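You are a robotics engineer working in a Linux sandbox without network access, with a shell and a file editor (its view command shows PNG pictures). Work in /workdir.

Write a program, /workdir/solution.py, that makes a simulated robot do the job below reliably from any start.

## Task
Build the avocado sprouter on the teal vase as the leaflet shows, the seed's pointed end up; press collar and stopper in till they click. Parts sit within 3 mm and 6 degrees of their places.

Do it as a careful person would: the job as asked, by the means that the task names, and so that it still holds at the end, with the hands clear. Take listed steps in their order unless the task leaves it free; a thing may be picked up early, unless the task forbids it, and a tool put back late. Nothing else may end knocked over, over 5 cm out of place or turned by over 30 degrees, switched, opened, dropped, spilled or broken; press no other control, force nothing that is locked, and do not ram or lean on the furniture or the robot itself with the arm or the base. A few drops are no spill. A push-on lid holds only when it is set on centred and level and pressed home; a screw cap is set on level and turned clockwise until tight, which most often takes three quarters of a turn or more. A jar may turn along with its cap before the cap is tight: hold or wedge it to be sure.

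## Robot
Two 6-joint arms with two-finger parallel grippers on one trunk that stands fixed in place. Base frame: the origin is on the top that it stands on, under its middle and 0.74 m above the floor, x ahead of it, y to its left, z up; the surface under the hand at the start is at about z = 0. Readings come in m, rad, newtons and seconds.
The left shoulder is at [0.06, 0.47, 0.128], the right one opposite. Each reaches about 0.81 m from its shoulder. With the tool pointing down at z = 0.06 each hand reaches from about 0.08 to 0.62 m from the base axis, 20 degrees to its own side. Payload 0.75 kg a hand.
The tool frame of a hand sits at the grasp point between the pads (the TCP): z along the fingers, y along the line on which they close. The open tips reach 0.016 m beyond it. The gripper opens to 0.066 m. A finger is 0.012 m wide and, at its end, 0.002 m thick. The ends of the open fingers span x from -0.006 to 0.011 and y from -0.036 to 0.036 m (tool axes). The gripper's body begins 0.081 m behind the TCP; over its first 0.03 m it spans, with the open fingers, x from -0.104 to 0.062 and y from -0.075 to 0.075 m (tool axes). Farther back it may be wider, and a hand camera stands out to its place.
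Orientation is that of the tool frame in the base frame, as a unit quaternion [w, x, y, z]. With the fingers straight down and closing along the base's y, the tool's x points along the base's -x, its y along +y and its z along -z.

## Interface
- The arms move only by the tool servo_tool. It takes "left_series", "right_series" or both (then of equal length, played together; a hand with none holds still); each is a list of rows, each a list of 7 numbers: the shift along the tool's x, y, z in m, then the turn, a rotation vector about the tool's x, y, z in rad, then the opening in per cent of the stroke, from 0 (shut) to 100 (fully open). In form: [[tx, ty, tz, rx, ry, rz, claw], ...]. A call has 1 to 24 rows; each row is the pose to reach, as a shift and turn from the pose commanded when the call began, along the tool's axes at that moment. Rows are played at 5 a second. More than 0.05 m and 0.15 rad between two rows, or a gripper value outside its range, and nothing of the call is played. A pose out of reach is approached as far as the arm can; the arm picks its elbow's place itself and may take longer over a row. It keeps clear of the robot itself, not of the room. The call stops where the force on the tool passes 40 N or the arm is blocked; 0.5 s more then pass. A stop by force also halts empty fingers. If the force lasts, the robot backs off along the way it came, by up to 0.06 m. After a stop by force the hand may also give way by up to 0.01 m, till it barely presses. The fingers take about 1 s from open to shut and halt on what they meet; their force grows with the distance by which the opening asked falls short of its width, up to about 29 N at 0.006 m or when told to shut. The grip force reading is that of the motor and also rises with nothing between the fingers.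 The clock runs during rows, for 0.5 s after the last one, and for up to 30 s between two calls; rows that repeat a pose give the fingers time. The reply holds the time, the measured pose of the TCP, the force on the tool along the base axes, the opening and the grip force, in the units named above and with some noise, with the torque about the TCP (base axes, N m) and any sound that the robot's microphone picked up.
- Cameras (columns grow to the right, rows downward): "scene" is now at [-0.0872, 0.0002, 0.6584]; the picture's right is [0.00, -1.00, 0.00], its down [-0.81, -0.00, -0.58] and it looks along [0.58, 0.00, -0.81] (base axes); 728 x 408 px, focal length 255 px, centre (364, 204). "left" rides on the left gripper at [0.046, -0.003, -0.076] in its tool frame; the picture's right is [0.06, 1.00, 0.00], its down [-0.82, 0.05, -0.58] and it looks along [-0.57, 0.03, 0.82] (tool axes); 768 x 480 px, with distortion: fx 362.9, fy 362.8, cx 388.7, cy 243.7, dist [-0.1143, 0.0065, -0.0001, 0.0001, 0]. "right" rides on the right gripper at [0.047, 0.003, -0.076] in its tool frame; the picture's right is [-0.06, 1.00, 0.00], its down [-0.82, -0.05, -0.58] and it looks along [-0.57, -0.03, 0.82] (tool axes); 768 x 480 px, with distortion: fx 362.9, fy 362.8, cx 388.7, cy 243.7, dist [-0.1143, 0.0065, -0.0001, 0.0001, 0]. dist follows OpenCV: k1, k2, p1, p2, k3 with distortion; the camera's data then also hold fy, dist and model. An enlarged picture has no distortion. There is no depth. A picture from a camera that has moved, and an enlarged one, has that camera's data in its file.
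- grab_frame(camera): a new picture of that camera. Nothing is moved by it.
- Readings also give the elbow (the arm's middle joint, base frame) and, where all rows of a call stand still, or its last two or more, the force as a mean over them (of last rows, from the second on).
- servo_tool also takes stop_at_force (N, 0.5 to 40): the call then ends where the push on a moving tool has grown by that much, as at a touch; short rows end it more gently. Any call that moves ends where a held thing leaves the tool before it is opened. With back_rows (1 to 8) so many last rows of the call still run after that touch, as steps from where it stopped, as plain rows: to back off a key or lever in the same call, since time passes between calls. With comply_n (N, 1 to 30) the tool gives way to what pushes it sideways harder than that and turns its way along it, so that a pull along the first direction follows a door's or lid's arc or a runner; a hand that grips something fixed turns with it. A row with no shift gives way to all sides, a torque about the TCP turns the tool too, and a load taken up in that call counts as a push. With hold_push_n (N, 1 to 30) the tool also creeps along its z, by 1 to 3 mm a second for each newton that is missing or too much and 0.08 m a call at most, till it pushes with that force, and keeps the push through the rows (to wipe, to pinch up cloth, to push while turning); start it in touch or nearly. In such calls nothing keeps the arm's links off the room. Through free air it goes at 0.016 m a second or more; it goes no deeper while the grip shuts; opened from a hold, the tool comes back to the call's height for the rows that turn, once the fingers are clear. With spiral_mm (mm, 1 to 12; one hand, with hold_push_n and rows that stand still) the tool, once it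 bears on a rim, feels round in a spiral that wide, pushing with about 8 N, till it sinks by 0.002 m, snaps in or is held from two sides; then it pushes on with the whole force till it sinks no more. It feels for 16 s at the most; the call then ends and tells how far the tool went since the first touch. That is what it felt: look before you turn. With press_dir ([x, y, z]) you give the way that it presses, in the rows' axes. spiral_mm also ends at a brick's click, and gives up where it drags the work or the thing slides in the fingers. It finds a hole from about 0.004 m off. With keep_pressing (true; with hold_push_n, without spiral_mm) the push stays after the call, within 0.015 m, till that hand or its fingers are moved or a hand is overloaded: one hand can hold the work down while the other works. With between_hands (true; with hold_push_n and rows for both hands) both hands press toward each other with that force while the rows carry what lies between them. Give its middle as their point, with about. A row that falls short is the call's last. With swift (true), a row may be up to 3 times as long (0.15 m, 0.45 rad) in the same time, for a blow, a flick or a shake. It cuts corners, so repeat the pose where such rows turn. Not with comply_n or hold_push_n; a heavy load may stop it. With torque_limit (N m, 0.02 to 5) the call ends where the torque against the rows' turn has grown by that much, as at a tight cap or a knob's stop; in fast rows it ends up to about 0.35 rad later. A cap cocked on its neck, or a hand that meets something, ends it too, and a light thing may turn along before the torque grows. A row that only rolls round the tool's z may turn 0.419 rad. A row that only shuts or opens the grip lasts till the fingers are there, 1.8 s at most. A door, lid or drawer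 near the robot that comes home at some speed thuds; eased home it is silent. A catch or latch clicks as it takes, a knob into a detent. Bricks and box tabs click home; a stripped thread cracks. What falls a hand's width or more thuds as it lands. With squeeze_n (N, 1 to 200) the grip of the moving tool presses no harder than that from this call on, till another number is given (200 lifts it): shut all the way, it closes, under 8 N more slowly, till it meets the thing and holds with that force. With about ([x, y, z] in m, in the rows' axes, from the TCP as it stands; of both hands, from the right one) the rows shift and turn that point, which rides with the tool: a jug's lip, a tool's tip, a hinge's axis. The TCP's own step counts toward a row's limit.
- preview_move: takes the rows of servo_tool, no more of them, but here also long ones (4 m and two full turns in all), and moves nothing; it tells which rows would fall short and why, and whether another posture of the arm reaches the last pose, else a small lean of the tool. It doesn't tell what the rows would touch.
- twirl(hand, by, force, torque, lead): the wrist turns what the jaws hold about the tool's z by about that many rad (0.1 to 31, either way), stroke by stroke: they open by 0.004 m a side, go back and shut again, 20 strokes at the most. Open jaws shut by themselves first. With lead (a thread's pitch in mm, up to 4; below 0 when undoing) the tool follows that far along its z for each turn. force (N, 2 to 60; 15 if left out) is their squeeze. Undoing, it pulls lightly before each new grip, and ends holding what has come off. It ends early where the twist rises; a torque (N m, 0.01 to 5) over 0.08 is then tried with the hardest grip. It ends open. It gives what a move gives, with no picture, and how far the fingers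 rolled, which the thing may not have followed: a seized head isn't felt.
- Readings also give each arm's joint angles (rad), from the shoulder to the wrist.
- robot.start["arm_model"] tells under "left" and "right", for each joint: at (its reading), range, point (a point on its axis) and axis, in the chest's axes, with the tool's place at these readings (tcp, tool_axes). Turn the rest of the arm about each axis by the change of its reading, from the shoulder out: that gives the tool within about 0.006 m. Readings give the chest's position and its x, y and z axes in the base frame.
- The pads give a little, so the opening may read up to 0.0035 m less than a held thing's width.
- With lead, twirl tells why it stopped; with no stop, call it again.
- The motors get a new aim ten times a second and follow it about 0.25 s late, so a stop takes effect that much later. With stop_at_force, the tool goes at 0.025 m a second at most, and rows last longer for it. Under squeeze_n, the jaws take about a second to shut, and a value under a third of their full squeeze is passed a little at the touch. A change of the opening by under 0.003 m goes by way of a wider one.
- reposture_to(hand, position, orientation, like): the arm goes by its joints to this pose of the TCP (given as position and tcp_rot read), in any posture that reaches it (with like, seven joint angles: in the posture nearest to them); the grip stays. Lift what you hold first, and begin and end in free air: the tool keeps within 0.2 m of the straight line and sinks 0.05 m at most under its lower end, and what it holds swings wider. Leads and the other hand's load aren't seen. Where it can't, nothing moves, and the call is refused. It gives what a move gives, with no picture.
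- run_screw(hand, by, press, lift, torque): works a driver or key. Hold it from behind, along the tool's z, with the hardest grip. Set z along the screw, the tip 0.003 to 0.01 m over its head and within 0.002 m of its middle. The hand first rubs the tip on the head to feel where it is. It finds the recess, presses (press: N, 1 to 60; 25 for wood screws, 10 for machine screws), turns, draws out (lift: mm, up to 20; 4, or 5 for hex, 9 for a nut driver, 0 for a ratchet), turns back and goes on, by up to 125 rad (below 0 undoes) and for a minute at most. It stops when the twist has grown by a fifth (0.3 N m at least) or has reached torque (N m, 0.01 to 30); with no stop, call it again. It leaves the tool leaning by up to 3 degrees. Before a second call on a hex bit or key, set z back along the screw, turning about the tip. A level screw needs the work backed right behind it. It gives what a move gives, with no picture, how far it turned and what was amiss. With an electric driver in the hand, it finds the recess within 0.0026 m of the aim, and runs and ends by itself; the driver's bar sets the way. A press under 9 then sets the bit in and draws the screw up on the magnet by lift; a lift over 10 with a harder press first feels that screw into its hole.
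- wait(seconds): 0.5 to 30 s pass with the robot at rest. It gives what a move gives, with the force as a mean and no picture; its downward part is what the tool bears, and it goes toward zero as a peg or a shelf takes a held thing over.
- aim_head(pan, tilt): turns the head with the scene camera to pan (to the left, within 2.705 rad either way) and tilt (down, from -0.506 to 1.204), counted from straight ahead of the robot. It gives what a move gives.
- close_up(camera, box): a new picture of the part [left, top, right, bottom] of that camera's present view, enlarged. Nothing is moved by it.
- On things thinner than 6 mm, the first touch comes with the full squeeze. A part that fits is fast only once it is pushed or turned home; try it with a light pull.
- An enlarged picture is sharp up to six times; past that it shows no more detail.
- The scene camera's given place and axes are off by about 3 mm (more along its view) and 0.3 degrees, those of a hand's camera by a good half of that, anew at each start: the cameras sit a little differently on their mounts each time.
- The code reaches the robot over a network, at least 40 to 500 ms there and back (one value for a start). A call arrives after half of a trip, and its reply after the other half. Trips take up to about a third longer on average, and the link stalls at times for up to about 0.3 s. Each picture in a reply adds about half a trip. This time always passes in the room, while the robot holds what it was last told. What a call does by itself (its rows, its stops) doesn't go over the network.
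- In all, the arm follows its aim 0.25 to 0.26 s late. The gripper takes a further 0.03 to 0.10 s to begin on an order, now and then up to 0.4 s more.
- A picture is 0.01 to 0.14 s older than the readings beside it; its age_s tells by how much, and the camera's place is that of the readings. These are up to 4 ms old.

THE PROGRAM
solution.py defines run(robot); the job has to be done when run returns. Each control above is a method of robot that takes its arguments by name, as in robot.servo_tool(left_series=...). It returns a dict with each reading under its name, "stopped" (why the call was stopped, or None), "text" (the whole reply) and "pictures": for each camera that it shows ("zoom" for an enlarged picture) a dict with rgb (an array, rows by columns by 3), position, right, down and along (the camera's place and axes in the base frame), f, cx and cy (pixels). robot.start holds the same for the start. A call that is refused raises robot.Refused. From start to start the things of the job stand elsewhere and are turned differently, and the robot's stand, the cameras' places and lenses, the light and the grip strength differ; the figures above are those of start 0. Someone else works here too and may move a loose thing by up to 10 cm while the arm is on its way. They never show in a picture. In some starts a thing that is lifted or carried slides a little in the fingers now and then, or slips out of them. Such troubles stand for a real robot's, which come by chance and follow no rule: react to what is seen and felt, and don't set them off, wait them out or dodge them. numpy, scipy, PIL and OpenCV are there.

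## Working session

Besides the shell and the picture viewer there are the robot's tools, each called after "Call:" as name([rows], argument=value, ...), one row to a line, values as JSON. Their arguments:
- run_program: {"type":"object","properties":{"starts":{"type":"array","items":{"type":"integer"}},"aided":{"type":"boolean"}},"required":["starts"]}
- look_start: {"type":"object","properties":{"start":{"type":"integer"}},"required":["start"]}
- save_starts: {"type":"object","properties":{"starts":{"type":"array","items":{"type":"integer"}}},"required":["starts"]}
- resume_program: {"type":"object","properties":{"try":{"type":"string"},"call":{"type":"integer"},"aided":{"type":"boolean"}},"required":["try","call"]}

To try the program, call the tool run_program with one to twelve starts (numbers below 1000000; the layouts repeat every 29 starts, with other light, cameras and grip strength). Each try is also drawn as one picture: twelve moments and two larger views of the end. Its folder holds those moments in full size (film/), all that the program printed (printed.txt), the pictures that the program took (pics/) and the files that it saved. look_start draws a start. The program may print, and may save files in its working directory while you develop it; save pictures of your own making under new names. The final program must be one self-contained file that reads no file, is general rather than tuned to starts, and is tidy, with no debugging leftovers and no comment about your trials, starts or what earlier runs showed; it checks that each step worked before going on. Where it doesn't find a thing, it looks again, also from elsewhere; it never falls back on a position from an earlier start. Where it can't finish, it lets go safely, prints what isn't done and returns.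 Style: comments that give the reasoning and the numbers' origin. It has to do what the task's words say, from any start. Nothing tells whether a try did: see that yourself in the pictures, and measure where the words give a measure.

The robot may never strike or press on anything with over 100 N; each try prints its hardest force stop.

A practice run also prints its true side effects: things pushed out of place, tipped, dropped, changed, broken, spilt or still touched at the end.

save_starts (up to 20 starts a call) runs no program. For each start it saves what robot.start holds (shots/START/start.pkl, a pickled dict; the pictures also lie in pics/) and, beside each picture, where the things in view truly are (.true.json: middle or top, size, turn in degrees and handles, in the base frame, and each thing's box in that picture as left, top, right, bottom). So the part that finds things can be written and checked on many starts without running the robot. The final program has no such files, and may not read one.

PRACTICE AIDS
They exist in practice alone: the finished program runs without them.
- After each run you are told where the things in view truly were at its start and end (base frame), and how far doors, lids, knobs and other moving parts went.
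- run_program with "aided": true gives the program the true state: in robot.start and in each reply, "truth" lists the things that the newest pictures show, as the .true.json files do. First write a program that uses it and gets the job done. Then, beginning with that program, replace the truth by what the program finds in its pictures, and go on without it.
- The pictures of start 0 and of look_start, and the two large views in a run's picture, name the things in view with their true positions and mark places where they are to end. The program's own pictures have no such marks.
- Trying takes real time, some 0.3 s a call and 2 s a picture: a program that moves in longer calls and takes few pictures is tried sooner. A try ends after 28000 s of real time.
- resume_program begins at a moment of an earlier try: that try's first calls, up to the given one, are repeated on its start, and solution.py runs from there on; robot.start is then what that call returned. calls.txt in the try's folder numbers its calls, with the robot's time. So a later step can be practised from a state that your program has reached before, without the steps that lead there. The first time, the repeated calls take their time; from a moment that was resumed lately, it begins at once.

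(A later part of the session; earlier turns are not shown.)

```bash
cd /workdir && cat src/10_geometry.py src/20_shapes.py src/22_sections.py src/30_fit.py
```

```text
from collections import namedtuple

import cv2
import numpy as np
from scipy.spatial.transform import Rotation

MM = 0.001
DEG = np.pi / 180
UP = np.array([0.0, 0.0, 1.0])
LEVEL = np.eye(3)[:2]


class Setback(Exception):
    """A step did not work; the job looks at the table afresh and tries again."""


# ------------------------------------------------------------------ geometry

def turn(vector):
    """Rotation matrices of rotation vectors."""
    vector = np.asarray(vector, float)
    return Rotation.from_rotvec(vector.reshape(-1, 3)).as_matrix().reshape(vector.shape + (3,))


def turn_vector(matrix):
    return Rotation.from_matrix(matrix).as_rotvec()


def about_y(angle):
    return turn(np.multiply.outer(angle, [0.0, 1.0, 0.0]))


def about_z(angle):
    return turn(np.multiply.outer(angle, UP))


def apply(matrices, vectors):
    return np.einsum("...ij,...j->...i", matrices, vectors)


def length(vectors):
    return np.linalg.norm(vectors, axis=-1)


def unit(vectors):
    return vectors / np.maximum(length(vectors), 1e-12)[..., None]


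def angle_between(a, b):
    return np.arctan2(length(np.cross(a, b)), a @ b)


def swing(a, b):
    """The smallest rotation that takes direction a to direction b."""
    axis = np.cross(a, b)
    if length(axis) < 1e-9:
        axis = np.cross(a, np.eye(3)[np.argmin(np.abs(a))])
    return turn(unit(axis) * angle_between(a, b))


def heading(angle):
    """Level unit vectors, counted from straight ahead towards the left."""
    return np.stack([np.cos(angle), np.sin(angle), 0 * angle], -1)


def on_plane(origin, rays, z=0.0):
    """Where rays meet the level plane at height z."""
    return origin + rays * ((z - origin[..., 2]) / np.minimum(rays[..., 2], -1e-3))[..., None]


def level_grid(low, count, step, z=0.0):
    """Points of a level grid; rows run along x and columns along y."""
    x, y = np.meshgrid(low[0] + step * np.arange(count[0]),
                       low[1] + step * np.arange(count[1]), indexing="ij")
    return np.stack([x, y, np.full_like(x, z)], -1)


# ------------------------------------------------------------------ pictures

def sample(image, pixels):
    """Interpolated values at a 2-D array of (column, row) places; zero outside."""
    return cv2.remap(image, pixels.astype(np.float32), None, cv2.INTER_LINEAR)


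def blur(image, sigma):
    return cv2.GaussianBlur(image, (0, 0), sigma)


def disc(radius):
    return cv2.getStructuringElement(cv2.MORPH_ELLIPSE, (2 * int(radius) + 1,) * 2)


def grown(mask, radius):
    return cv2.dilate(np.uint8(mask), disc(radius)) > 0


class View:
    """A picture with its camera; p and R are replaced by the calibrated pose."""

    def __init__(self, picture):
        self.rgb = picture["rgb"]
        self.log = np.log(self.rgb.astype(np.float32) + 12)  # the offset tames grain in the dark
        self.p = np.array(picture["position"], float)
        axes = np.array([picture[key] for key in ("right", "down", "along")]).T
        self.R = Rotation.from_matrix(axes).as_matrix()
        self.focal = np.array([picture["f"], picture.get("fy", picture["f"])])
        self.centre = np.array([picture["cx"], picture["cy"]]) - 0.5
        self.radial = np.array(picture.get("dist", np.zeros(5)))[[0, 1, 4]]
        self.size = np.array(self.rgb.shape[1::-1])
        # 1 where the picture can be used: off its border and not behind the fingers.
        self.open = np.zeros(self.rgb.shape[:2], np.float32)
        self.open[3:-3, 3:-3] = 1

    def _stretch(self, xy):
        # The lens polynomial folds back far outside the picture, hence the cap.
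        r2 = np.minimum((xy * xy).sum(-1, keepdims=True), 3.0)
        return 1 + r2 * (self.radial[0] + r2 * (self.radial[1] + r2 * self.radial[2]))

    def project(self, points, pose=None):
        p, R = pose or (self.p, self.R)
        local = (points - p) @ R
        xy = local[..., :2] / np.maximum(local[..., 2:], 1e-3)
        if self.radial.any():
            xy = xy * self._stretch(xy)
        return xy * self.focal + self.centre

    def rays(self, pixels):
        seen = (np.asarray(pixels, float) - self.centre) / self.focal
        xy = seen
        for _ in range(12):
            xy = seen / self._stretch(xy)
        return unit(np.concatenate([xy, np.ones_like(xy[..., :1])], -1)) @ self.R.T

    def scale(self, point):
        """Pixels per metre at a point."""
        return self.focal[0] / max((point - self.p) @ self.R[:, 2], 0.02)

    def shows(self, points):
        return sample(self.open, self.project(np.reshape(points, (1, -1, 3))))[0] > 0.99

    def covered(self, points):
        """The pixels inside the outline of a cloud of points."""
        pixels = np.clip(self.project(np.reshape(points, (-1, 3))), -5000, 5000)
        mask = np.zeros(self.open.shape, np.uint8)
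        return cv2.fillConvexPoly(mask, cv2.convexHull(np.int32(pixels.round())), 1) > 0


# ------------------------------------------------------------------ the parts

class Shape:
    """A turned part. Its half section is a closed run of strokes of (radius, height) in mm,
    from the foot up the outside; a stroke is smooth, and strokes meet in visible creases."""

    def __init__(self, name, strokes, faint=(), glass=False):
        self.name, self.glass = name, glass
        strokes = [np.array(stroke, float).reshape(-1, 2) * MM for stroke in strokes]
        self.section = np.concatenate(strokes)
        self.radius, self.height = self.section.max(0)
        # Stacked drums (radius, low, high) that hold the part, for keeping clear of it.
        outside = self.section[:np.argmax(self.section[:, 1]) + 1]
        levels = np.linspace(0, self.height, 2 + int(self.height / 0.025))
        self.drums = [(np.interp(np.linspace(low, high, 9), *outside.T[::-1]).max(), low, high)
                      for low, high in zip(levels, levels[1:])]
        ends = [stroke[:1] for stroke in strokes[1:] + strokes[:1]]
        self.flanks = [self._flank(np.concatenate(pair)) for pair in zip(strokes, ends)]
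        # Inner walls have an outline only in glass.
        self.flanks = [flank for flank in self.flanks if glass or flank[1][:, 0].max() > 0]
        self.creases = [stroke[0] for i, stroke in enumerate(strokes)
                        if stroke[0, 0] > 0 and i not in faint]

    def _flank(self, corners):
        """Points and outward normals along one stroke."""
        sides = np.diff(corners, axis=0)
        run = np.r_[0, np.cumsum(length(sides))]
        count = max(1, int(run[-1] / (self.radius / 14)))
        at = (np.arange(count) + 0.5) * run[-1] / count
        normals = unit(sides[:, ::-1] * [1, -1])
        middles = (run[1:] + run[:-1]) / 2
        return (np.stack([np.interp(at, run, c) for c in corners.T], -1),
                unit(np.stack([np.interp(at, middles, c) for c in normals.T], -1)))

    def edges(self, eye):
        """Points on the creases and the outline seen from eye, and the way across each edge."""
        ring = heading(np.linspace(0, 2 * np.pi, 72, endpoint=False))
        reach, bearing = np.hypot(*eye[:2]) + 1e-9, np.arctan2(eye[1], eye[0])
        points, across = [], []
        for radius, height in self.creases:
            points.append(ring * radius + UP * height)
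            across.append(unit(np.cross(np.cross(UP, ring), eye - points[-1])))
        for place, normal in self.flanks:
            # The outline is where the surface turns away from the eye. It is sought round
            # the axis where it runs lengthwise, and along the section where it runs round.
            level = (normal * place).sum(1) - normal[:, 1] * eye[2]
            cosine = level / (reach * normal[:, 0] + 1e-12)
            rows = np.flatnonzero(np.abs(cosine) < 1)
            found = [(place[rows], normal[rows], heading(bearing + side * np.arccos(cosine[rows])))
                     for side in (-1, 1)]
            facing = np.outer(normal[:, 0], ring @ eye) - level[:, None]
            rows, columns = np.nonzero(facing[1:] * facing[:-1] < 0)
            share = facing[rows, columns] / (facing[rows, columns] - facing[rows + 1, columns])
            found.append((place[rows] + share[:, None] * (place[rows + 1] - place[rows]),
                          unit(normal[rows] + normal[rows + 1]), ring[columns]))
            for at, out, way in found:
                points.append(way * at[:, :1] + UP * at[:, 1:])
                across.append(way * out[:, :1] + UP * out[:, 1:])
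        return np.concatenate(points), np.concatenate(across)

    def hides(self, points, eye):
        """Whether the wall lies between each point and the eye (ray against cone, side by side)."""
        if self.glass:
            return np.zeros(len(points), bool)
        way = unit(eye - points)
        r0, z0 = self.section.T
        dr, dz = (np.roll(self.section, -1, 0) - self.section).T
        dz = np.where(np.abs(dz) < 1e-6, 1e-6, dz)
        start, growth = r0 + (points[:, 2:] - z0) * dr / dz, way[:, 2:] * dr / dz
        a = (way[:, :2] ** 2).sum(1, keepdims=True) - growth ** 2
        b = (way[:, :2] * points[:, :2]).sum(1, keepdims=True) - start * growth
        c = (points[:, :2] ** 2).sum(1, keepdims=True) - start ** 2
        square = b * b - a * c
        hidden = np.zeros(len(points), bool)
        for side in (-1, 1):
            far = (-b + side * np.sqrt(np.abs(square))) / (a + 1e-12)
            share = (points[:, 2:] + far * way[:, 2:] - z0) / dz
            # Grazing hits are the outline itself, not something in front of it.
            steep = square > (0.2 * (r0 + share * dr)) ** 2 * (1 + (dr / dz) ** 2)
            hidden |= (steep & (far > 0.3 * MM) & (share >= 0) & (share <= 1)).any(1)
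        return hidden


class Body:
    """A part with the middle of its foot at p and its axis pointing to its top."""

    def __init__(self, shape, p, axis=UP, score=0.0):
        self.shape, self.p, self.axis = shape, np.array(p, float), unit(np.array(axis, float))
        self.score = float(score)  # the share of its edges that the pictures confirmed

    def at(self, height):
        return self.p + self.axis * height

    @property
    def middle(self):
        return self.at(self.shape.height / 2)

    def carried(self, p, R):
        """The body, given in the frame (p, R), in the frame outside."""
        return Body(self.shape, p + R @ self.p, R @ self.axis, self.score)

    def within(self, p, R):
        """The body in the frame (p, R)."""
        return self.carried(-R.T @ p, R.T)

    def surface(self):
        ring = heading(np.arange(24) * np.pi / 12) @ swing(UP, self.axis).T
        section = self.shape.section[:, None]
        return (self.p + section[..., :1] * ring + section[..., 1:] * self.axis).reshape(-1, 3)

    def hides(self, points, eye):
        R = swing(UP, self.axis)
        return self.shape.hides((points - self.p) @ R, (eye - self.p) @ R)

    def edges(self, view, others=()):
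        """The edges that this view can show."""
        R = swing(UP, self.axis)
        points, across = self.shape.edges((view.p - self.p) @ R)
        points, across = self.p + points @ R.T, across @ R.T
        keep = view.shows(points)
        for body in (self, *others):
            keep[keep] = ~body.hides(points[keep], view.p)
        return points[keep], across[keep]


# The kit's half sections, measured in calibrated pictures from several sides.
VASE = Shape("vase", [(0, 0), [(38, 0), (44, 10), (47.2, 22), (47.5, 38), (45.5, 56), (40.9, 76),
                               (33.5, 94), (30.1, 103.5)],
                      (29.5, 112), (24.9, 110.3), (24.9, 100), (0, 100)], faint=(1, 4))
COLLAR = Shape("collar", [(20.6, 0), (22.4, 0), (24.3, 2), (24.3, 8.3), (28.9, 8.3), (28.8, 22),
                          (21.6, 22), (20.6, 21.2)], faint=(3, 6))
CRADLE = Shape("cradle", [(4, 0), (17.6, 0), (19.8, 2), (19.8, 8.8), (23.6, 8.8), (23.6, 17.9),
                          (22.8, 19), (19.6, 19), (13, 6), (4, 6)], faint=(2, 3))
SEED = Shape("seed", [(0, 0), [(7.5, 0), (11.8, 2.5), (14.9, 7), (16.5, 13), (17, 19), (16.1, 26),
                               (13.8, 33), (9.8, 39), (5, 43), (2, 44.1)], (0, 44.4)], faint=(1,))
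DOME = Shape("dome", [(24.4, 0), [(27.5, 0), (27.5, 51), (26.9, 55), (24.1, 63), (17.8, 70)],
                      (11.1, 75), (11.1, 83), (8.1, 83),
                      [(8.1, 73.3), (15.6, 68), (21.4, 62), (23.7, 54), (24.3, 50)]],
             faint=(2,), glass=True)
STOPPER = Shape("stopper", [(0, 0), (5.8, 0), (7.4, 2), (7.4, 9.1), (13, 9.1), (13, 21.1), (11, 23),
                            (0, 23)], faint=(2, 3))
PARTS = (COLLAR, CRADLE, SEED, DOME, STOPPER)  # in the leaflet's order
CLICKING = (COLLAR, STOPPER)
# What centres each part, and how high its foot then stands over that thing's foot.
SEATS = {COLLAR: (VASE, 103.5 * MM), CRADLE: (COLLAR, 13.2 * MM), SEED: (CRADLE, 6 * MM),
         DOME: (CRADLE, 8.8 * MM), STOPPER: (DOME, 73.9 * MM)}
# How far down each part the fingertips reach: 2 mm short of the rim that it sinks into,
# and on the dome to the straight wall just above its centre of mass.
TIP_HEIGHTS = {COLLAR: 11 * MM, CRADLE: 10.8 * MM, SEED: 15.2 * MM, DOME: 39 * MM,
               STOPPER: 11.3 * MM}


class Pile:
    """The vase with some parts in their seats, as one shape."""
    name, radius, height = VASE.name, VASE.radius, VASE.height

    def __init__(self, parts):
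        self.members = {VASE: Body(VASE, np.zeros(3))}
        for shape in parts:
            support, height = SEATS[shape]
            self.members[shape] = Body(shape, self.members[support].at(height))
        self.section = np.concatenate([shape.section + body.p[1:]
                                       for shape, body in self.members.items()])

    def edges(self, eye):
        found = [(body.p, *shape.edges(eye - body.p)) for shape, body in self.members.items()]
        return (np.concatenate([p + points for p, points, _ in found]),
                np.concatenate([across for _, _, across in found]))

    def hides(self, points, eye):
        return np.any([body.hides(points, eye) for body in self.members.values()], 0)


# ------------------------------------------------------------------ fitting parts to pictures

FOUND = 0.45  # a part's score is 0.6 to 1 where it is, and under 0.3 on the bare table


def score_of(body):
    return body.score


def edge_pixels(view, points, across):
    """Where edge points show, and the way that their edges run in the picture."""
    pixels = view.project(points)
    ahead = view.project(points + 1e-4 * np.cross(across, unit(view.p - points)))
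    return pixels, unit(ahead - pixels)


def slide(bodies, view, reach, others=(), plane=LEVEL):
    """Each body moved in a plane, by up to reach, to where most of its edges meet one that
    runs the same way. This is good to a millimetre or two, which is near enough for fit."""
    shrink = min(1.0, 1.3 / (view.scale(bodies[0].middle) * MM))
    small, usable = (cv2.resize(image, None, fx=shrink, fy=shrink, interpolation=cv2.INTER_AREA)
                     for image in (view.log, view.open))
    down, right = np.gradient(blur(small, 0.6), axis=(0, 1))
    # Squared as complex numbers, slopes are the same whichever side of the edge is brighter.
    ways = ((down - 1j * right) ** 2).sum(2) * (cv2.erode(usable, disc(2)) > 0.99)
    # An edge counts by how it stands out from the slopes beside it, so a soft shadow's hardly does.
    steep = np.abs(ways)
    ways *= np.clip(steep / (blur(steep, 1.5) + 1e-9) - 0.8, 0, 1) / (steep + 0.04 ** 2)
    field = blur(np.dstack([ways.real, ways.imag]).astype(np.float32), 1.3)
    count = 2 * int(reach / (1.3 * MM)) + 1
    shifts = level_grid([-reach, -reach], (count, count), 2 * reach / (count - 1))
    shifts = shifts.reshape(-1, 3)[:, :2] @ plane
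    moved = []
    for body in bodies:
        points, across = (part[::2] for part in body.edges(view, others))
        if len(points) > 8:
            along = (edge_pixels(view, points, across)[1] @ [1, 1j]) ** 2
            found = sample(field, (view.project(points + shifts[:, None]) + 0.5) * shrink - 0.5)
            match = (found[..., 0] @ along.real + found[..., 1] @ along.imag) / len(points)
            body = Body(body.shape, body.p + shifts[np.argmax(match)], body.axis, match.max())
        moved.append(body)
    return moved


def edge_offsets(view, points, across, reach):
    """How far (m) across each edge point the picture's nearest good edge lies, and its weight."""
    pixels, along = edge_pixels(view, points, across)
    normal = along[:, ::-1] * [1, -1]
    gain = ((view.project(points + 1e-4 * across) - pixels) * normal).sum(1) / 1e-4
    spread = np.maximum(reach * np.abs(gain), 0.8)
    half = int(np.clip(2.2 * np.median(spread), 14, 45)) + 5
    steps = np.arange(-half, half + 1)
    line = pixels[:, None] + steps[:, None] * normal[:, None]
    run = int(np.clip(np.median(np.abs(gain)) * MM, 2, 4))  # about a millimetre either way
    colour = np.mean([sample(view.log, line + k * along[:, None]) for k in range(-run, run + 1)], 0)
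    # The wider slope is taken off, so that soft shadows and wood grain count for little.
    kernel = np.array([[0.15, 0.2, -0.35, -0.55, 0, 0.55, 0.35, -0.2, -0.15]], np.float32)
    strength = length(cv2.filter2D(colour, -1, kernel))
    usable = cv2.erode(sample(view.open, line), np.ones((1, 9), np.uint8)) > 0.99
    before, here, after = strength[:, 3:-5], strength[:, 4:-4], strength[:, 5:-3]
    # The kernel rings beside a strong edge; only the strongest answer within 4 px is a peak.
    highest = cv2.dilate(strength, np.ones((1, 9), np.uint8))[:, 4:-4]
    peak = (here >= before) & (here > after) & (here > 0.55 * highest) & usable[:, 4:-4]
    noise = np.percentile(here, 30) + 0.002
    clear = here ** 4 / (here ** 4 + (3.5 * noise) ** 4)
    worth = peak * clear * np.exp(-0.5 * (steps[4:-4] / spread[:, None]) ** 2)
    best = np.arange(len(points)), np.argmax(worth * here ** 0.3, 1)
    bend = np.minimum(before[best] + after[best] - 2 * here[best], -1e-6)
    offset = steps[4:-4][best[1]] + np.clip((before[best] - after[best]) / (2 * bend), -1, 1)
    return offset / gain, peak[best] * clear[best]


def fit(guess, views, shift, lean, reach=2.5 * MM, others=()):
    """Pull a body onto its edges in the views. shift (m) and lean (rad) tell how far the
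    guess may be off along and about the base axes; as matrices, along their columns."""
    slack = np.zeros((6, 6))
    for block, given in ((slice(0, 3), shift), (slice(3, 6), lean)):
        slack[block, block] = given if np.ndim(given) == 2 else np.eye(3) * given
    body, state = Body(guess.shape, guess.p, guess.axis), np.zeros(6)
    for window in np.geomspace(reach, 0.3 * MM, 6):
        rows, misses, weights, widths = [], [], [], []
        for view in views:
            points, across = body.edges(view, others)
            if len(points) < 8:
                continue
            miss, weight = edge_offsets(view, points, across, window)
            rows.append(np.c_[across, np.cross(points - body.middle, across)] @ slack)
            misses.append(miss)
            weights.append(weight)
            widths.append(np.full(len(miss), max(window / 2, 0.7 / view.scale(body.middle))))
        if not rows:
            return body
        rows, misses, weights, widths = map(np.concatenate, (rows, misses, weights, widths))
        step = np.zeros(6)
        for _ in range(5):
            trust = weights / (1 + ((misses - rows @ step) / widths) ** 2)
            # Neighbouring points err together, so about nine of them count as one.
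            weighted = rows.T * trust / (3 * widths) ** 2
            step = np.linalg.solve(weighted @ rows + np.eye(6), weighted @ misses - state)
        state += step
        change = slack @ state
        axis = turn(change[3:]) @ guess.axis
        score = np.mean(weights * (np.abs(misses - rows @ step) < 1.6 * widths))
        body = Body(guess.shape, guess.middle + change[:3] - axis * guess.shape.height / 2,
                    axis, score)
    return body


def refit(guess, views, shift, lean, tips, others=(), plane=LEVEL):
    """Like fit, but the part may also have slid in a plane and tipped by one of the rotation
    vectors tips. That is believed only where it fits clearly better."""
    found = fit(guess, views, shift, lean, others=others)
    tipped = [Body(guess.shape, guess.middle - axis * guess.shape.height / 2, axis)
              for axis in turn(tips) @ guess.axis]
    tipped = sorted(slide(tipped, views[0], 12 * MM, others, plane), key=score_of)[-3:]
    rival = max((fit(body, views, 2.5 * shift, 2.5 * lean, others=others) for body in tipped),
                key=score_of)
    log("      refit", round(found.score, 2), round(rival.score, 2))  # DEBUG
    return rival if rival.score > found.score + 0.07 else found
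```

```bash
cd /workdir && cat src/40_arm.py
```

```text
# ------------------------------------------------------------------ the arms

STROKE = 66 * MM
# Half the band (rad) in which each joint's friction holds it against its command, a little
# under what reversing the joint shows, so that making up for it never overshoots.
STICTION = np.array([1.5, 9.5, 5.0, 1.5, 2.0, 1.5]) * 1e-3
MOST_TILT = 3 * DEG  # half of what the task allows a part
# Joint ranges used: inside the stops, and off the stretched elbow and the straight wrist,
# where the robot's own solver would fall short.
JOINT_LOW = np.array([-2.6, -1.2, 0.55, -1.75, 0.25, -2.85])
JOINT_HIGH = np.array([2.6, 1.12, 2.9, 1.75, 2.08, 2.85])
# Per arm: the six joints' offsets, the shift and tilt of its foot, and the shift and turn of
# the camera on its mount. These are their usual sizes, which put a hand 2 to 6 degrees off.
ARM_DOUBT = np.repeat([DEG, 3 * DEG, 2.5 * MM, 0.35 * DEG, 1.2 * MM, 0.2 * DEG], 3)
# Corners of the +y finger's tip and root in the tool frame, with y counted from its pad;
# triangulated from the hand camera at four openings.
FINGER = np.array([[-0.8, 0, 15], [8.4, 0, 15.6], [-0.8, 1.7, 15], [8.4, 1.7, 15.6],
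                   [-22.4, 4.8, -51.6], [22, 4.8, -51.6], [-22, 20, -51.6], [22.5, 29.8, -51.6]]) * MM
PAD = np.array([3.8, 0, 12]) * MM  # where the pads bear, in the tool frame


class Link:
    """The robot's calls, with a refusal as a setback and with an ear on the catches."""

    def __init__(self, robot):
        self.robot, self.start = robot, robot.start
        self.latched = True  # false from when a click is due, or a catch pops, until it clicks
        self.pops = 0

    def call(self, name, **arguments):
        try:
            reply = getattr(self.robot, name)(**arguments)
        except self.robot.Refused as refusal:
            raise Setback(f"{name} was refused: {refusal}") from refusal
        for sound in (reply.get("heard") or "").split(", "):
            self.latched = {"snap": True, "pop": False}.get(sound, self.latched)
            self.pops += sound == "pop"
        return reply

    def picture(self, camera, box=None):
        if box is None:
            return View(self.call("grab_frame", camera=camera)["pictures"][camera])
        box = [int(value) for value in box]
        return View(self.call("close_up", camera=camera, box=box)["pictures"]["zoom"])


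class Fingers:
    """The outline of both fingers in the tool frame, in a form that fit takes for a shape."""
    height = 0.0

    def __init__(self, width):
        self.corners = np.array([(FINGER + [0, width / 2, 0]) * [1, side, 1] for side in (-1, 1)])

    def edges(self, eye):
        starts = self.corners[:, [0, 0, 3]]
        runs = (self.corners[:, [1, 4, 7]] - starts) * [[0.85], [0.4], [0.4]]
        points = starts + np.multiply.outer(np.linspace(0.15, 1, 20), runs)
        return points.reshape(-1, 3), unit(np.cross(runs, eye - points)).reshape(-1, 3)

    @staticmethod
    def hides(points, eye):
        return np.zeros(len(points), bool)


def hand_axes(yaw, pitch):
    """The tool pointing down, then leant by pitch to point along yaw, with the camera below."""
    return about_z(yaw) @ about_y(np.pi - np.asarray(pitch))


class Chain:
    """An arm's links. Joints are kept with the right arm's signs, which makes both arms alike."""

    def __init__(self, start, side):
        model = start["arm_model"][side]
        points = np.array(model["point"] + [model["tcp"]]) + start["chest position"]
        sign = np.sign(model["axis"][0][2])
        self.signs = np.array([sign, 1, 1, sign, 1, sign])
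        self.shoulder, self.stand = points[1], np.eye(3)
        self.links = length(np.diff(points[[1, 3, 5, 7]], axis=0))
        upper = about_z(-sign * model["at"][0]) @ (points[3] - points[1])
        self.crook = np.arctan2(upper[0], upper[2]) - model["at"][1]

    def frames(self, q):
        """Shoulder, elbow, wrist and TCP, the six joint axes and the tool's axes."""
        waist = self.stand @ about_z(q[..., 0])
        forearm = waist @ about_y(q[..., 1] + q[..., 2]) @ about_z(q[..., 3])
        tool = forearm @ about_y(q[..., 4]) @ about_z(q[..., 5])
        elbow = self.shoulder + (waist @ about_y(q[..., 1] + self.crook))[..., 2] * self.links[0]
        wrist = elbow + forearm[..., 2] * self.links[1]
        points = [self.shoulder + 0 * elbow, elbow, wrist, wrist + tool[..., 2] * self.links[2]]
        axes = [waist[..., 2], waist[..., 1], waist[..., 1],
                forearm[..., 2], forearm[..., 1], tool[..., 2]]
        return np.stack(points, -2), np.stack(axes, -2), tool

    def forward(self, q):
        points, _, tool = self.frames(q)
        return points[..., 3, :], tool

    def inverse(self, p, R):
        """Joints for a pose, elbow up; a pose out of reach gives the stretched elbow."""
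        upper, fore, hand = self.links
        wrist, R = (p - R[..., 2] * hand - self.shoulder) @ self.stand, self.stand.T @ R
        waist = np.arctan2(wrist[..., 1], wrist[..., 0])
        cosine = np.clip((length(wrist) ** 2 - upper ** 2 - fore ** 2) / (2 * upper * fore), -1, 1)
        bend = np.arccos(cosine)
        lean = np.arctan2(length(wrist[..., :2]), wrist[..., 2]) \
            - np.arctan2(fore * np.sin(bend), upper + fore * cosine)
        M = np.swapaxes(about_z(waist) @ about_y(lean + bend), -1, -2) @ R
        return np.stack([waist, lean - self.crook, bend + self.crook,
                         np.arctan2(M[..., 1, 2], M[..., 0, 2]),
                         np.arccos(np.clip(M[..., 2, 2], -1, 1)),
                         np.arctan2(M[..., 2, 1], -M[..., 2, 0])], -1)

    def sharpen(self, q, p, R, doubt):
        """Joint readings come rounded to 0.1 degree; the pose, read to 0.1 mm, refines them."""
        points, axes, tool = self.frames(q)
        slopes = np.c_[np.cross(axes, points[3] - points[[0, 0, 1, 2, 2, 2]]), axes]
        weight = 1 / np.repeat([0.05 * MM, doubt], 3)
        miss = np.r_[np.r_[p - points[3], turn_vector(R @ tool.T)] * weight, np.zeros(6)]
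        return q + np.linalg.lstsq(np.r_[(slopes * weight).T, np.eye(6) / 1e-3], miss, rcond=None)[0]


class Arm(Chain):
    """One arm. Its poses and joints are the true ones; the motors' are called read."""

    def __init__(self, link, side):
        super().__init__(link.start, side)
        self.link, self.side = link, side
        self.nominal = Chain(link.start, side)  # as the robot believes it to be
        self.errors, self.calibrated = np.zeros(len(ARM_DOUBT)), False
        self.opening = STROKE
        self.load = None  # the held part, in the tool frame
        self.note(link.start)
        self.aim = self.read.copy()  # the joints last commanded
        self.wound = np.zeros(6)  # how far each command leads its joint
        self.lens = View(link.start["pictures"][side])
        self.mount = None  # the camera's place and axes in the tool frame, as read
        self.remount = np.zeros(3)  # and how far it truly sits from there

    def adopt(self, errors):
        self.errors = errors
        self.shoulder, self.stand = self.nominal.shoulder + errors[6:9], turn(errors[9:12])

    def camera(self, read, errors=None):
        """The camera's true pose at these readings; either may be a stack of several."""
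        offsets, *errors = np.split(self.errors if errors is None else errors, [6, 9, 12, 15], -1)
        (p, R), shoulder = self.nominal.forward(read + offsets), self.nominal.shoulder
        p = p + apply(R, self.mount[0] + self.remount + errors[2])
        return (shoulder + errors[0] + apply(turn(errors[1]), p - shoulder),
                turn(errors[1]) @ R @ turn(errors[3]) @ self.mount[1])

    def read_joints(self, q):
        return q - self.errors[:6]

    def leeway(self, q):
        """How far (rad) the nearest joint is from the end of its range."""
        read = self.read_joints(q)
        return np.minimum(read - JOINT_LOW, JOINT_HIGH - read).min(-1)

    @property
    def joints(self):
        return self.read + self.errors[:6]

    @property
    def pose(self):
        return self.forward(self.joints)

    @property
    def holding(self):
        """Whether the fingers are still as far apart as the load could keep them."""
        return self.width > 0.7 * self.load.shape.radius

    @property
    def claw(self):
        return float(np.clip(100 * self.opening / STROKE, 0, 100))

    def note(self, reply):
        w, *xyz = reply[self.side + "_tcp_rot"]
        q = np.array(reply[self.side + "_joint angles"])[[0, 1, 3, 4, 5, 6]] * self.signs
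        self.read = self.nominal.sharpen(q, np.array(reply[self.side + "_position"]),
                                         Rotation.from_quat([*xyz, w]).as_matrix(), 1e-3)
        self.width = reply[self.side + "_grip_width"]
        self.force = np.array(reply[self.side + "_wrist_force"])
        self.stopped = reply["stopped"] or ("out of reach" if "short" in reply["text"] else None)

    def rows(self, aims):
        """Rows that lead from the present command through the given read joints."""
        p0, R0 = self.nominal.forward(self.aim)
        return [[*map(float, R0.T @ (p - p0)), *map(float, turn_vector(R0.T @ R)), self.claw]
                for p, R in zip(*self.nominal.forward(np.array(aims)))]

    def servo(self, rows):
        self.note(self.link.call("servo_tool", **{self.side + "_series": rows}))

    def play(self, aims):
        """Command the given read joints, one a row."""
        for first in range(0, len(aims), 24):
            batch, before = aims[first:first + 24], self.read
            self.servo(self.rows(batch))
            if self.stopped:
                # After a stop the robot takes up its command from where the arm is.
                self.aim, self.wound = self.read.copy(), np.zeros(6)
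                raise Setback(f"the {self.side} arm was stopped: {self.stopped}")
            self.wound = np.clip(self.wound + (batch[-1] - self.aim) - (self.read - before),
                                 -STICTION, STICTION)
            last = batch[-1] - (batch[-4] if len(batch) > 3 else self.aim)
            driven = (np.abs(self.read - before) > 0.004) & (np.abs(last) > 0.004)
            self.wound[driven] = (np.sign(last) * STICTION)[driven]
            self.aim = np.array(batch[-1])

    def follow(self, path, speed=0.15):
        """Run through true joints at about speed (m/s), easing in and out."""
        path = between(np.r_[[self.read], self.read_joints(np.array(path))], 0.02)
        p, R = self.nominal.forward(path)
        # A row lasts 0.2 s; the 0.11 rad keep it under the 0.15 that a row may turn.
        cost = np.max([length(np.diff(p, axis=0)) / (0.2 * speed),
                       length(turn_vector(np.swapaxes(R[:-1], 1, 2) @ R[1:])) / 0.11,
                       np.abs(np.diff(path, axis=0)).max(1) / 0.13], 0)
        run = np.r_[0, np.cumsum(cost)]
        pace = np.r_[0.4, np.ones(int(np.ceil(run[-1]))), 0.55, 0.25, 0.08, 0]
        at = np.cumsum(pace) * run[-1] / pace.sum()
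        stations = np.stack([np.interp(at, run, joint) for joint in path.T], -1)
        aims, lead = [], self.wound
        for station, step in zip(stations, np.diff(stations, axis=0, prepend=[self.read])):
            lead = np.clip(lead + step / 0.002 * STICTION, -STICTION, STICTION)
            aims.append(station + lead)
        self.play(aims)
        # In free air the command leads by the friction alone; this keeps errors from adding up.
        self.aim = self.read + self.wound

    def glide(self, p, R, speed=0.04):
        """A straight move of the TCP."""
        now_p, now_R = self.pose
        shares = np.linspace(0, 1, 3 + int(length(p - now_p) / 0.01))[1:]
        self.follow(self.inverse(now_p + np.outer(shares, p - now_p),
                                 turn(np.outer(shares, turn_vector(R @ now_R.T))) @ now_R), speed)

    def bend(self):
        """Draw a stretched arm in, level and slowly, since its joints move fast there."""
        for _ in range(4):
            if self.read[2] < 0.85:
                p, R = self.nominal.forward(self.aim)
                step = R.T @ (2 * MM * UP - 5 * MM * heading(self.read[0]))
                self.servo([[*map(float, step * k), 0, 0, 0, self.claw]
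                            for k in (1, 2, 3, 4, 5, 6, 6)])
                self.aim = self.read.copy()

    def tip(self, pose=None):
        """The point that has to be placed exactly: the held part's foot, or else the pads."""
        p, R = pose or self.pose
        return p + R @ (PAD if self.load is None else self.load.p)

    def flexed(self, q, shift, weights=1.0, first=2):
        """True joints that shift the tip from q by the elbow and wrist (or the wrist) alone."""
        goal, q, probes = self.tip(self.forward(q)) + shift, q.copy(), np.eye(6)[first:5] * 1e-4
        for _ in range(3):
            tip = self.tip(self.forward(q))
            slopes = (self.tip(self.forward(q + probes)) - tip) / 1e-4 * weights
            q[first:5] += np.linalg.lstsq(slopes.T, (goal - tip) * weights, rcond=None)[0]
        return q

    def tilt(self, q, R):
        return length(turn_vector(self.forward(q)[1] @ R.T))

    def nudge(self, shift, R):
        """One short move of the tip. The heavy joints stick and then jump by millimetres, so
        they rest, and the hand leans a little off the axes R instead."""
        now = self.joints
        goal = self.flexed(now, shift)
        if -0.006 < (goal - now)[2] * np.sign(self.wound[2]) < 0 and abs(shift[2]) < MM:
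            goal = self.flexed(now, shift, np.array([1, 1, 0.3]), 3)
        if self.tilt(goal, R) > MOST_TILT:
            goal = self.inverse(self.tip() + shift - self.tip((0, R)), R)
        miss = self.read_joints(goal) - self.read
        # Joints that are within a milliradian are left as they are wound.
        need = np.clip((np.abs(miss) - 0.0007) / 0.001, 0, 1)
        step = miss + need * (np.sign(miss) * STICTION - self.wound)
        count = 1 + int(np.abs(step).max() / 0.02)
        before = self.tip(), self.read  # DEBUG
        self.play(self.aim + np.outer(np.minimum(np.arange(1, count + 2) / count, 1), step))
        log("    nudge", np.round(shift / MM, 1), "err", np.round((self.tip() - before[0] - shift) / MM, 1), "want", np.round(miss[:5] * 1e3, 1), "got", np.round((self.read - before[1])[:5] * 1e3, 1), "F", self.force)  # DEBUG

    def settle(self, p, R, within):
        """Nudge until the tip is where this pose would have it."""
        for step in range(10):
            miss = self.tip((p, R)) - self.tip()
            # Every move lands some 0.6 mm off by chance, so the demand eases as they add up.
            if length(miss) < within + 0.08 * MM * step:
                return
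            self.nudge(0.75 * miss, R)

    def grip(self, opening):
        self.opening = opening
        self.play([self.aim] * 3)

    def sight_fingers(self):
        """The camera sits some 2 mm off on its mount; where the fingers show tells how."""
        view = self.link.picture(self.side, [150, 60, 620, 354])
        p, R = self.nominal.forward(self.read)
        self.mount = view.p, view.R = R.T @ (view.p - p), R.T @ view.R
        fingers, = slide([Body(Fingers(self.width), np.zeros(3))], view, 8 * MM)
        fingers = fit(fingers, [view], 3 * MM, 0, reach=1.5 * MM)
        log("fingers", self.side, np.round(fingers.p / MM, 1), fingers.score)  # DEBUG
        if fingers.score > 0.8:
            self.remount = -fingers.p
        return fingers.score > 0.8

    def mask_fingers(self, view):
        view.p, view.R = self.mount[0] + self.remount, self.mount[1]
        shares = np.linspace(0, 1, 9)[:, None, None, None]
        for corners in Fingers(self.width).corners:
            view.open[grown(view.covered(corners * shares + corners[:, None] * (1 - shares)), 2)] = 0
        view.p, view.R = self.camera(self.read)
        return view

    def look(self, box=None):
        """A picture of this hand's camera, or of a part of its view."""
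        view = self.link.picture(self.side, box)
        R = view.R @ self.mount[1].T
        view.read = self.read = self.nominal.sharpen(self.read, view.p - R @ self.mount[0], R, 3e-4)
        return self.mask_fingers(view)

    def look_at(self, *bodies):
        """An enlarged picture of these bodies."""
        points = np.concatenate([body.surface() for body in bodies])
        pixels, size = self.lens.project(points, self.camera(self.read)), self.lens.size
        low = np.clip(pixels.min(0) - 35, 0, size - 100)
        high = np.clip(pixels.max(0) + 35, low + 100, size)
        return self.look([*low, *high])


def between(path, step):
    """The path with points put in, so that no joint moves more than step between two."""
    pieces = [np.linspace(a, b, 2 + int(np.abs(b - a).max() / step))[1:]
              for a, b in zip(path[:-1], path[1:])]
    return np.concatenate([[path[0]], *pieces])
```

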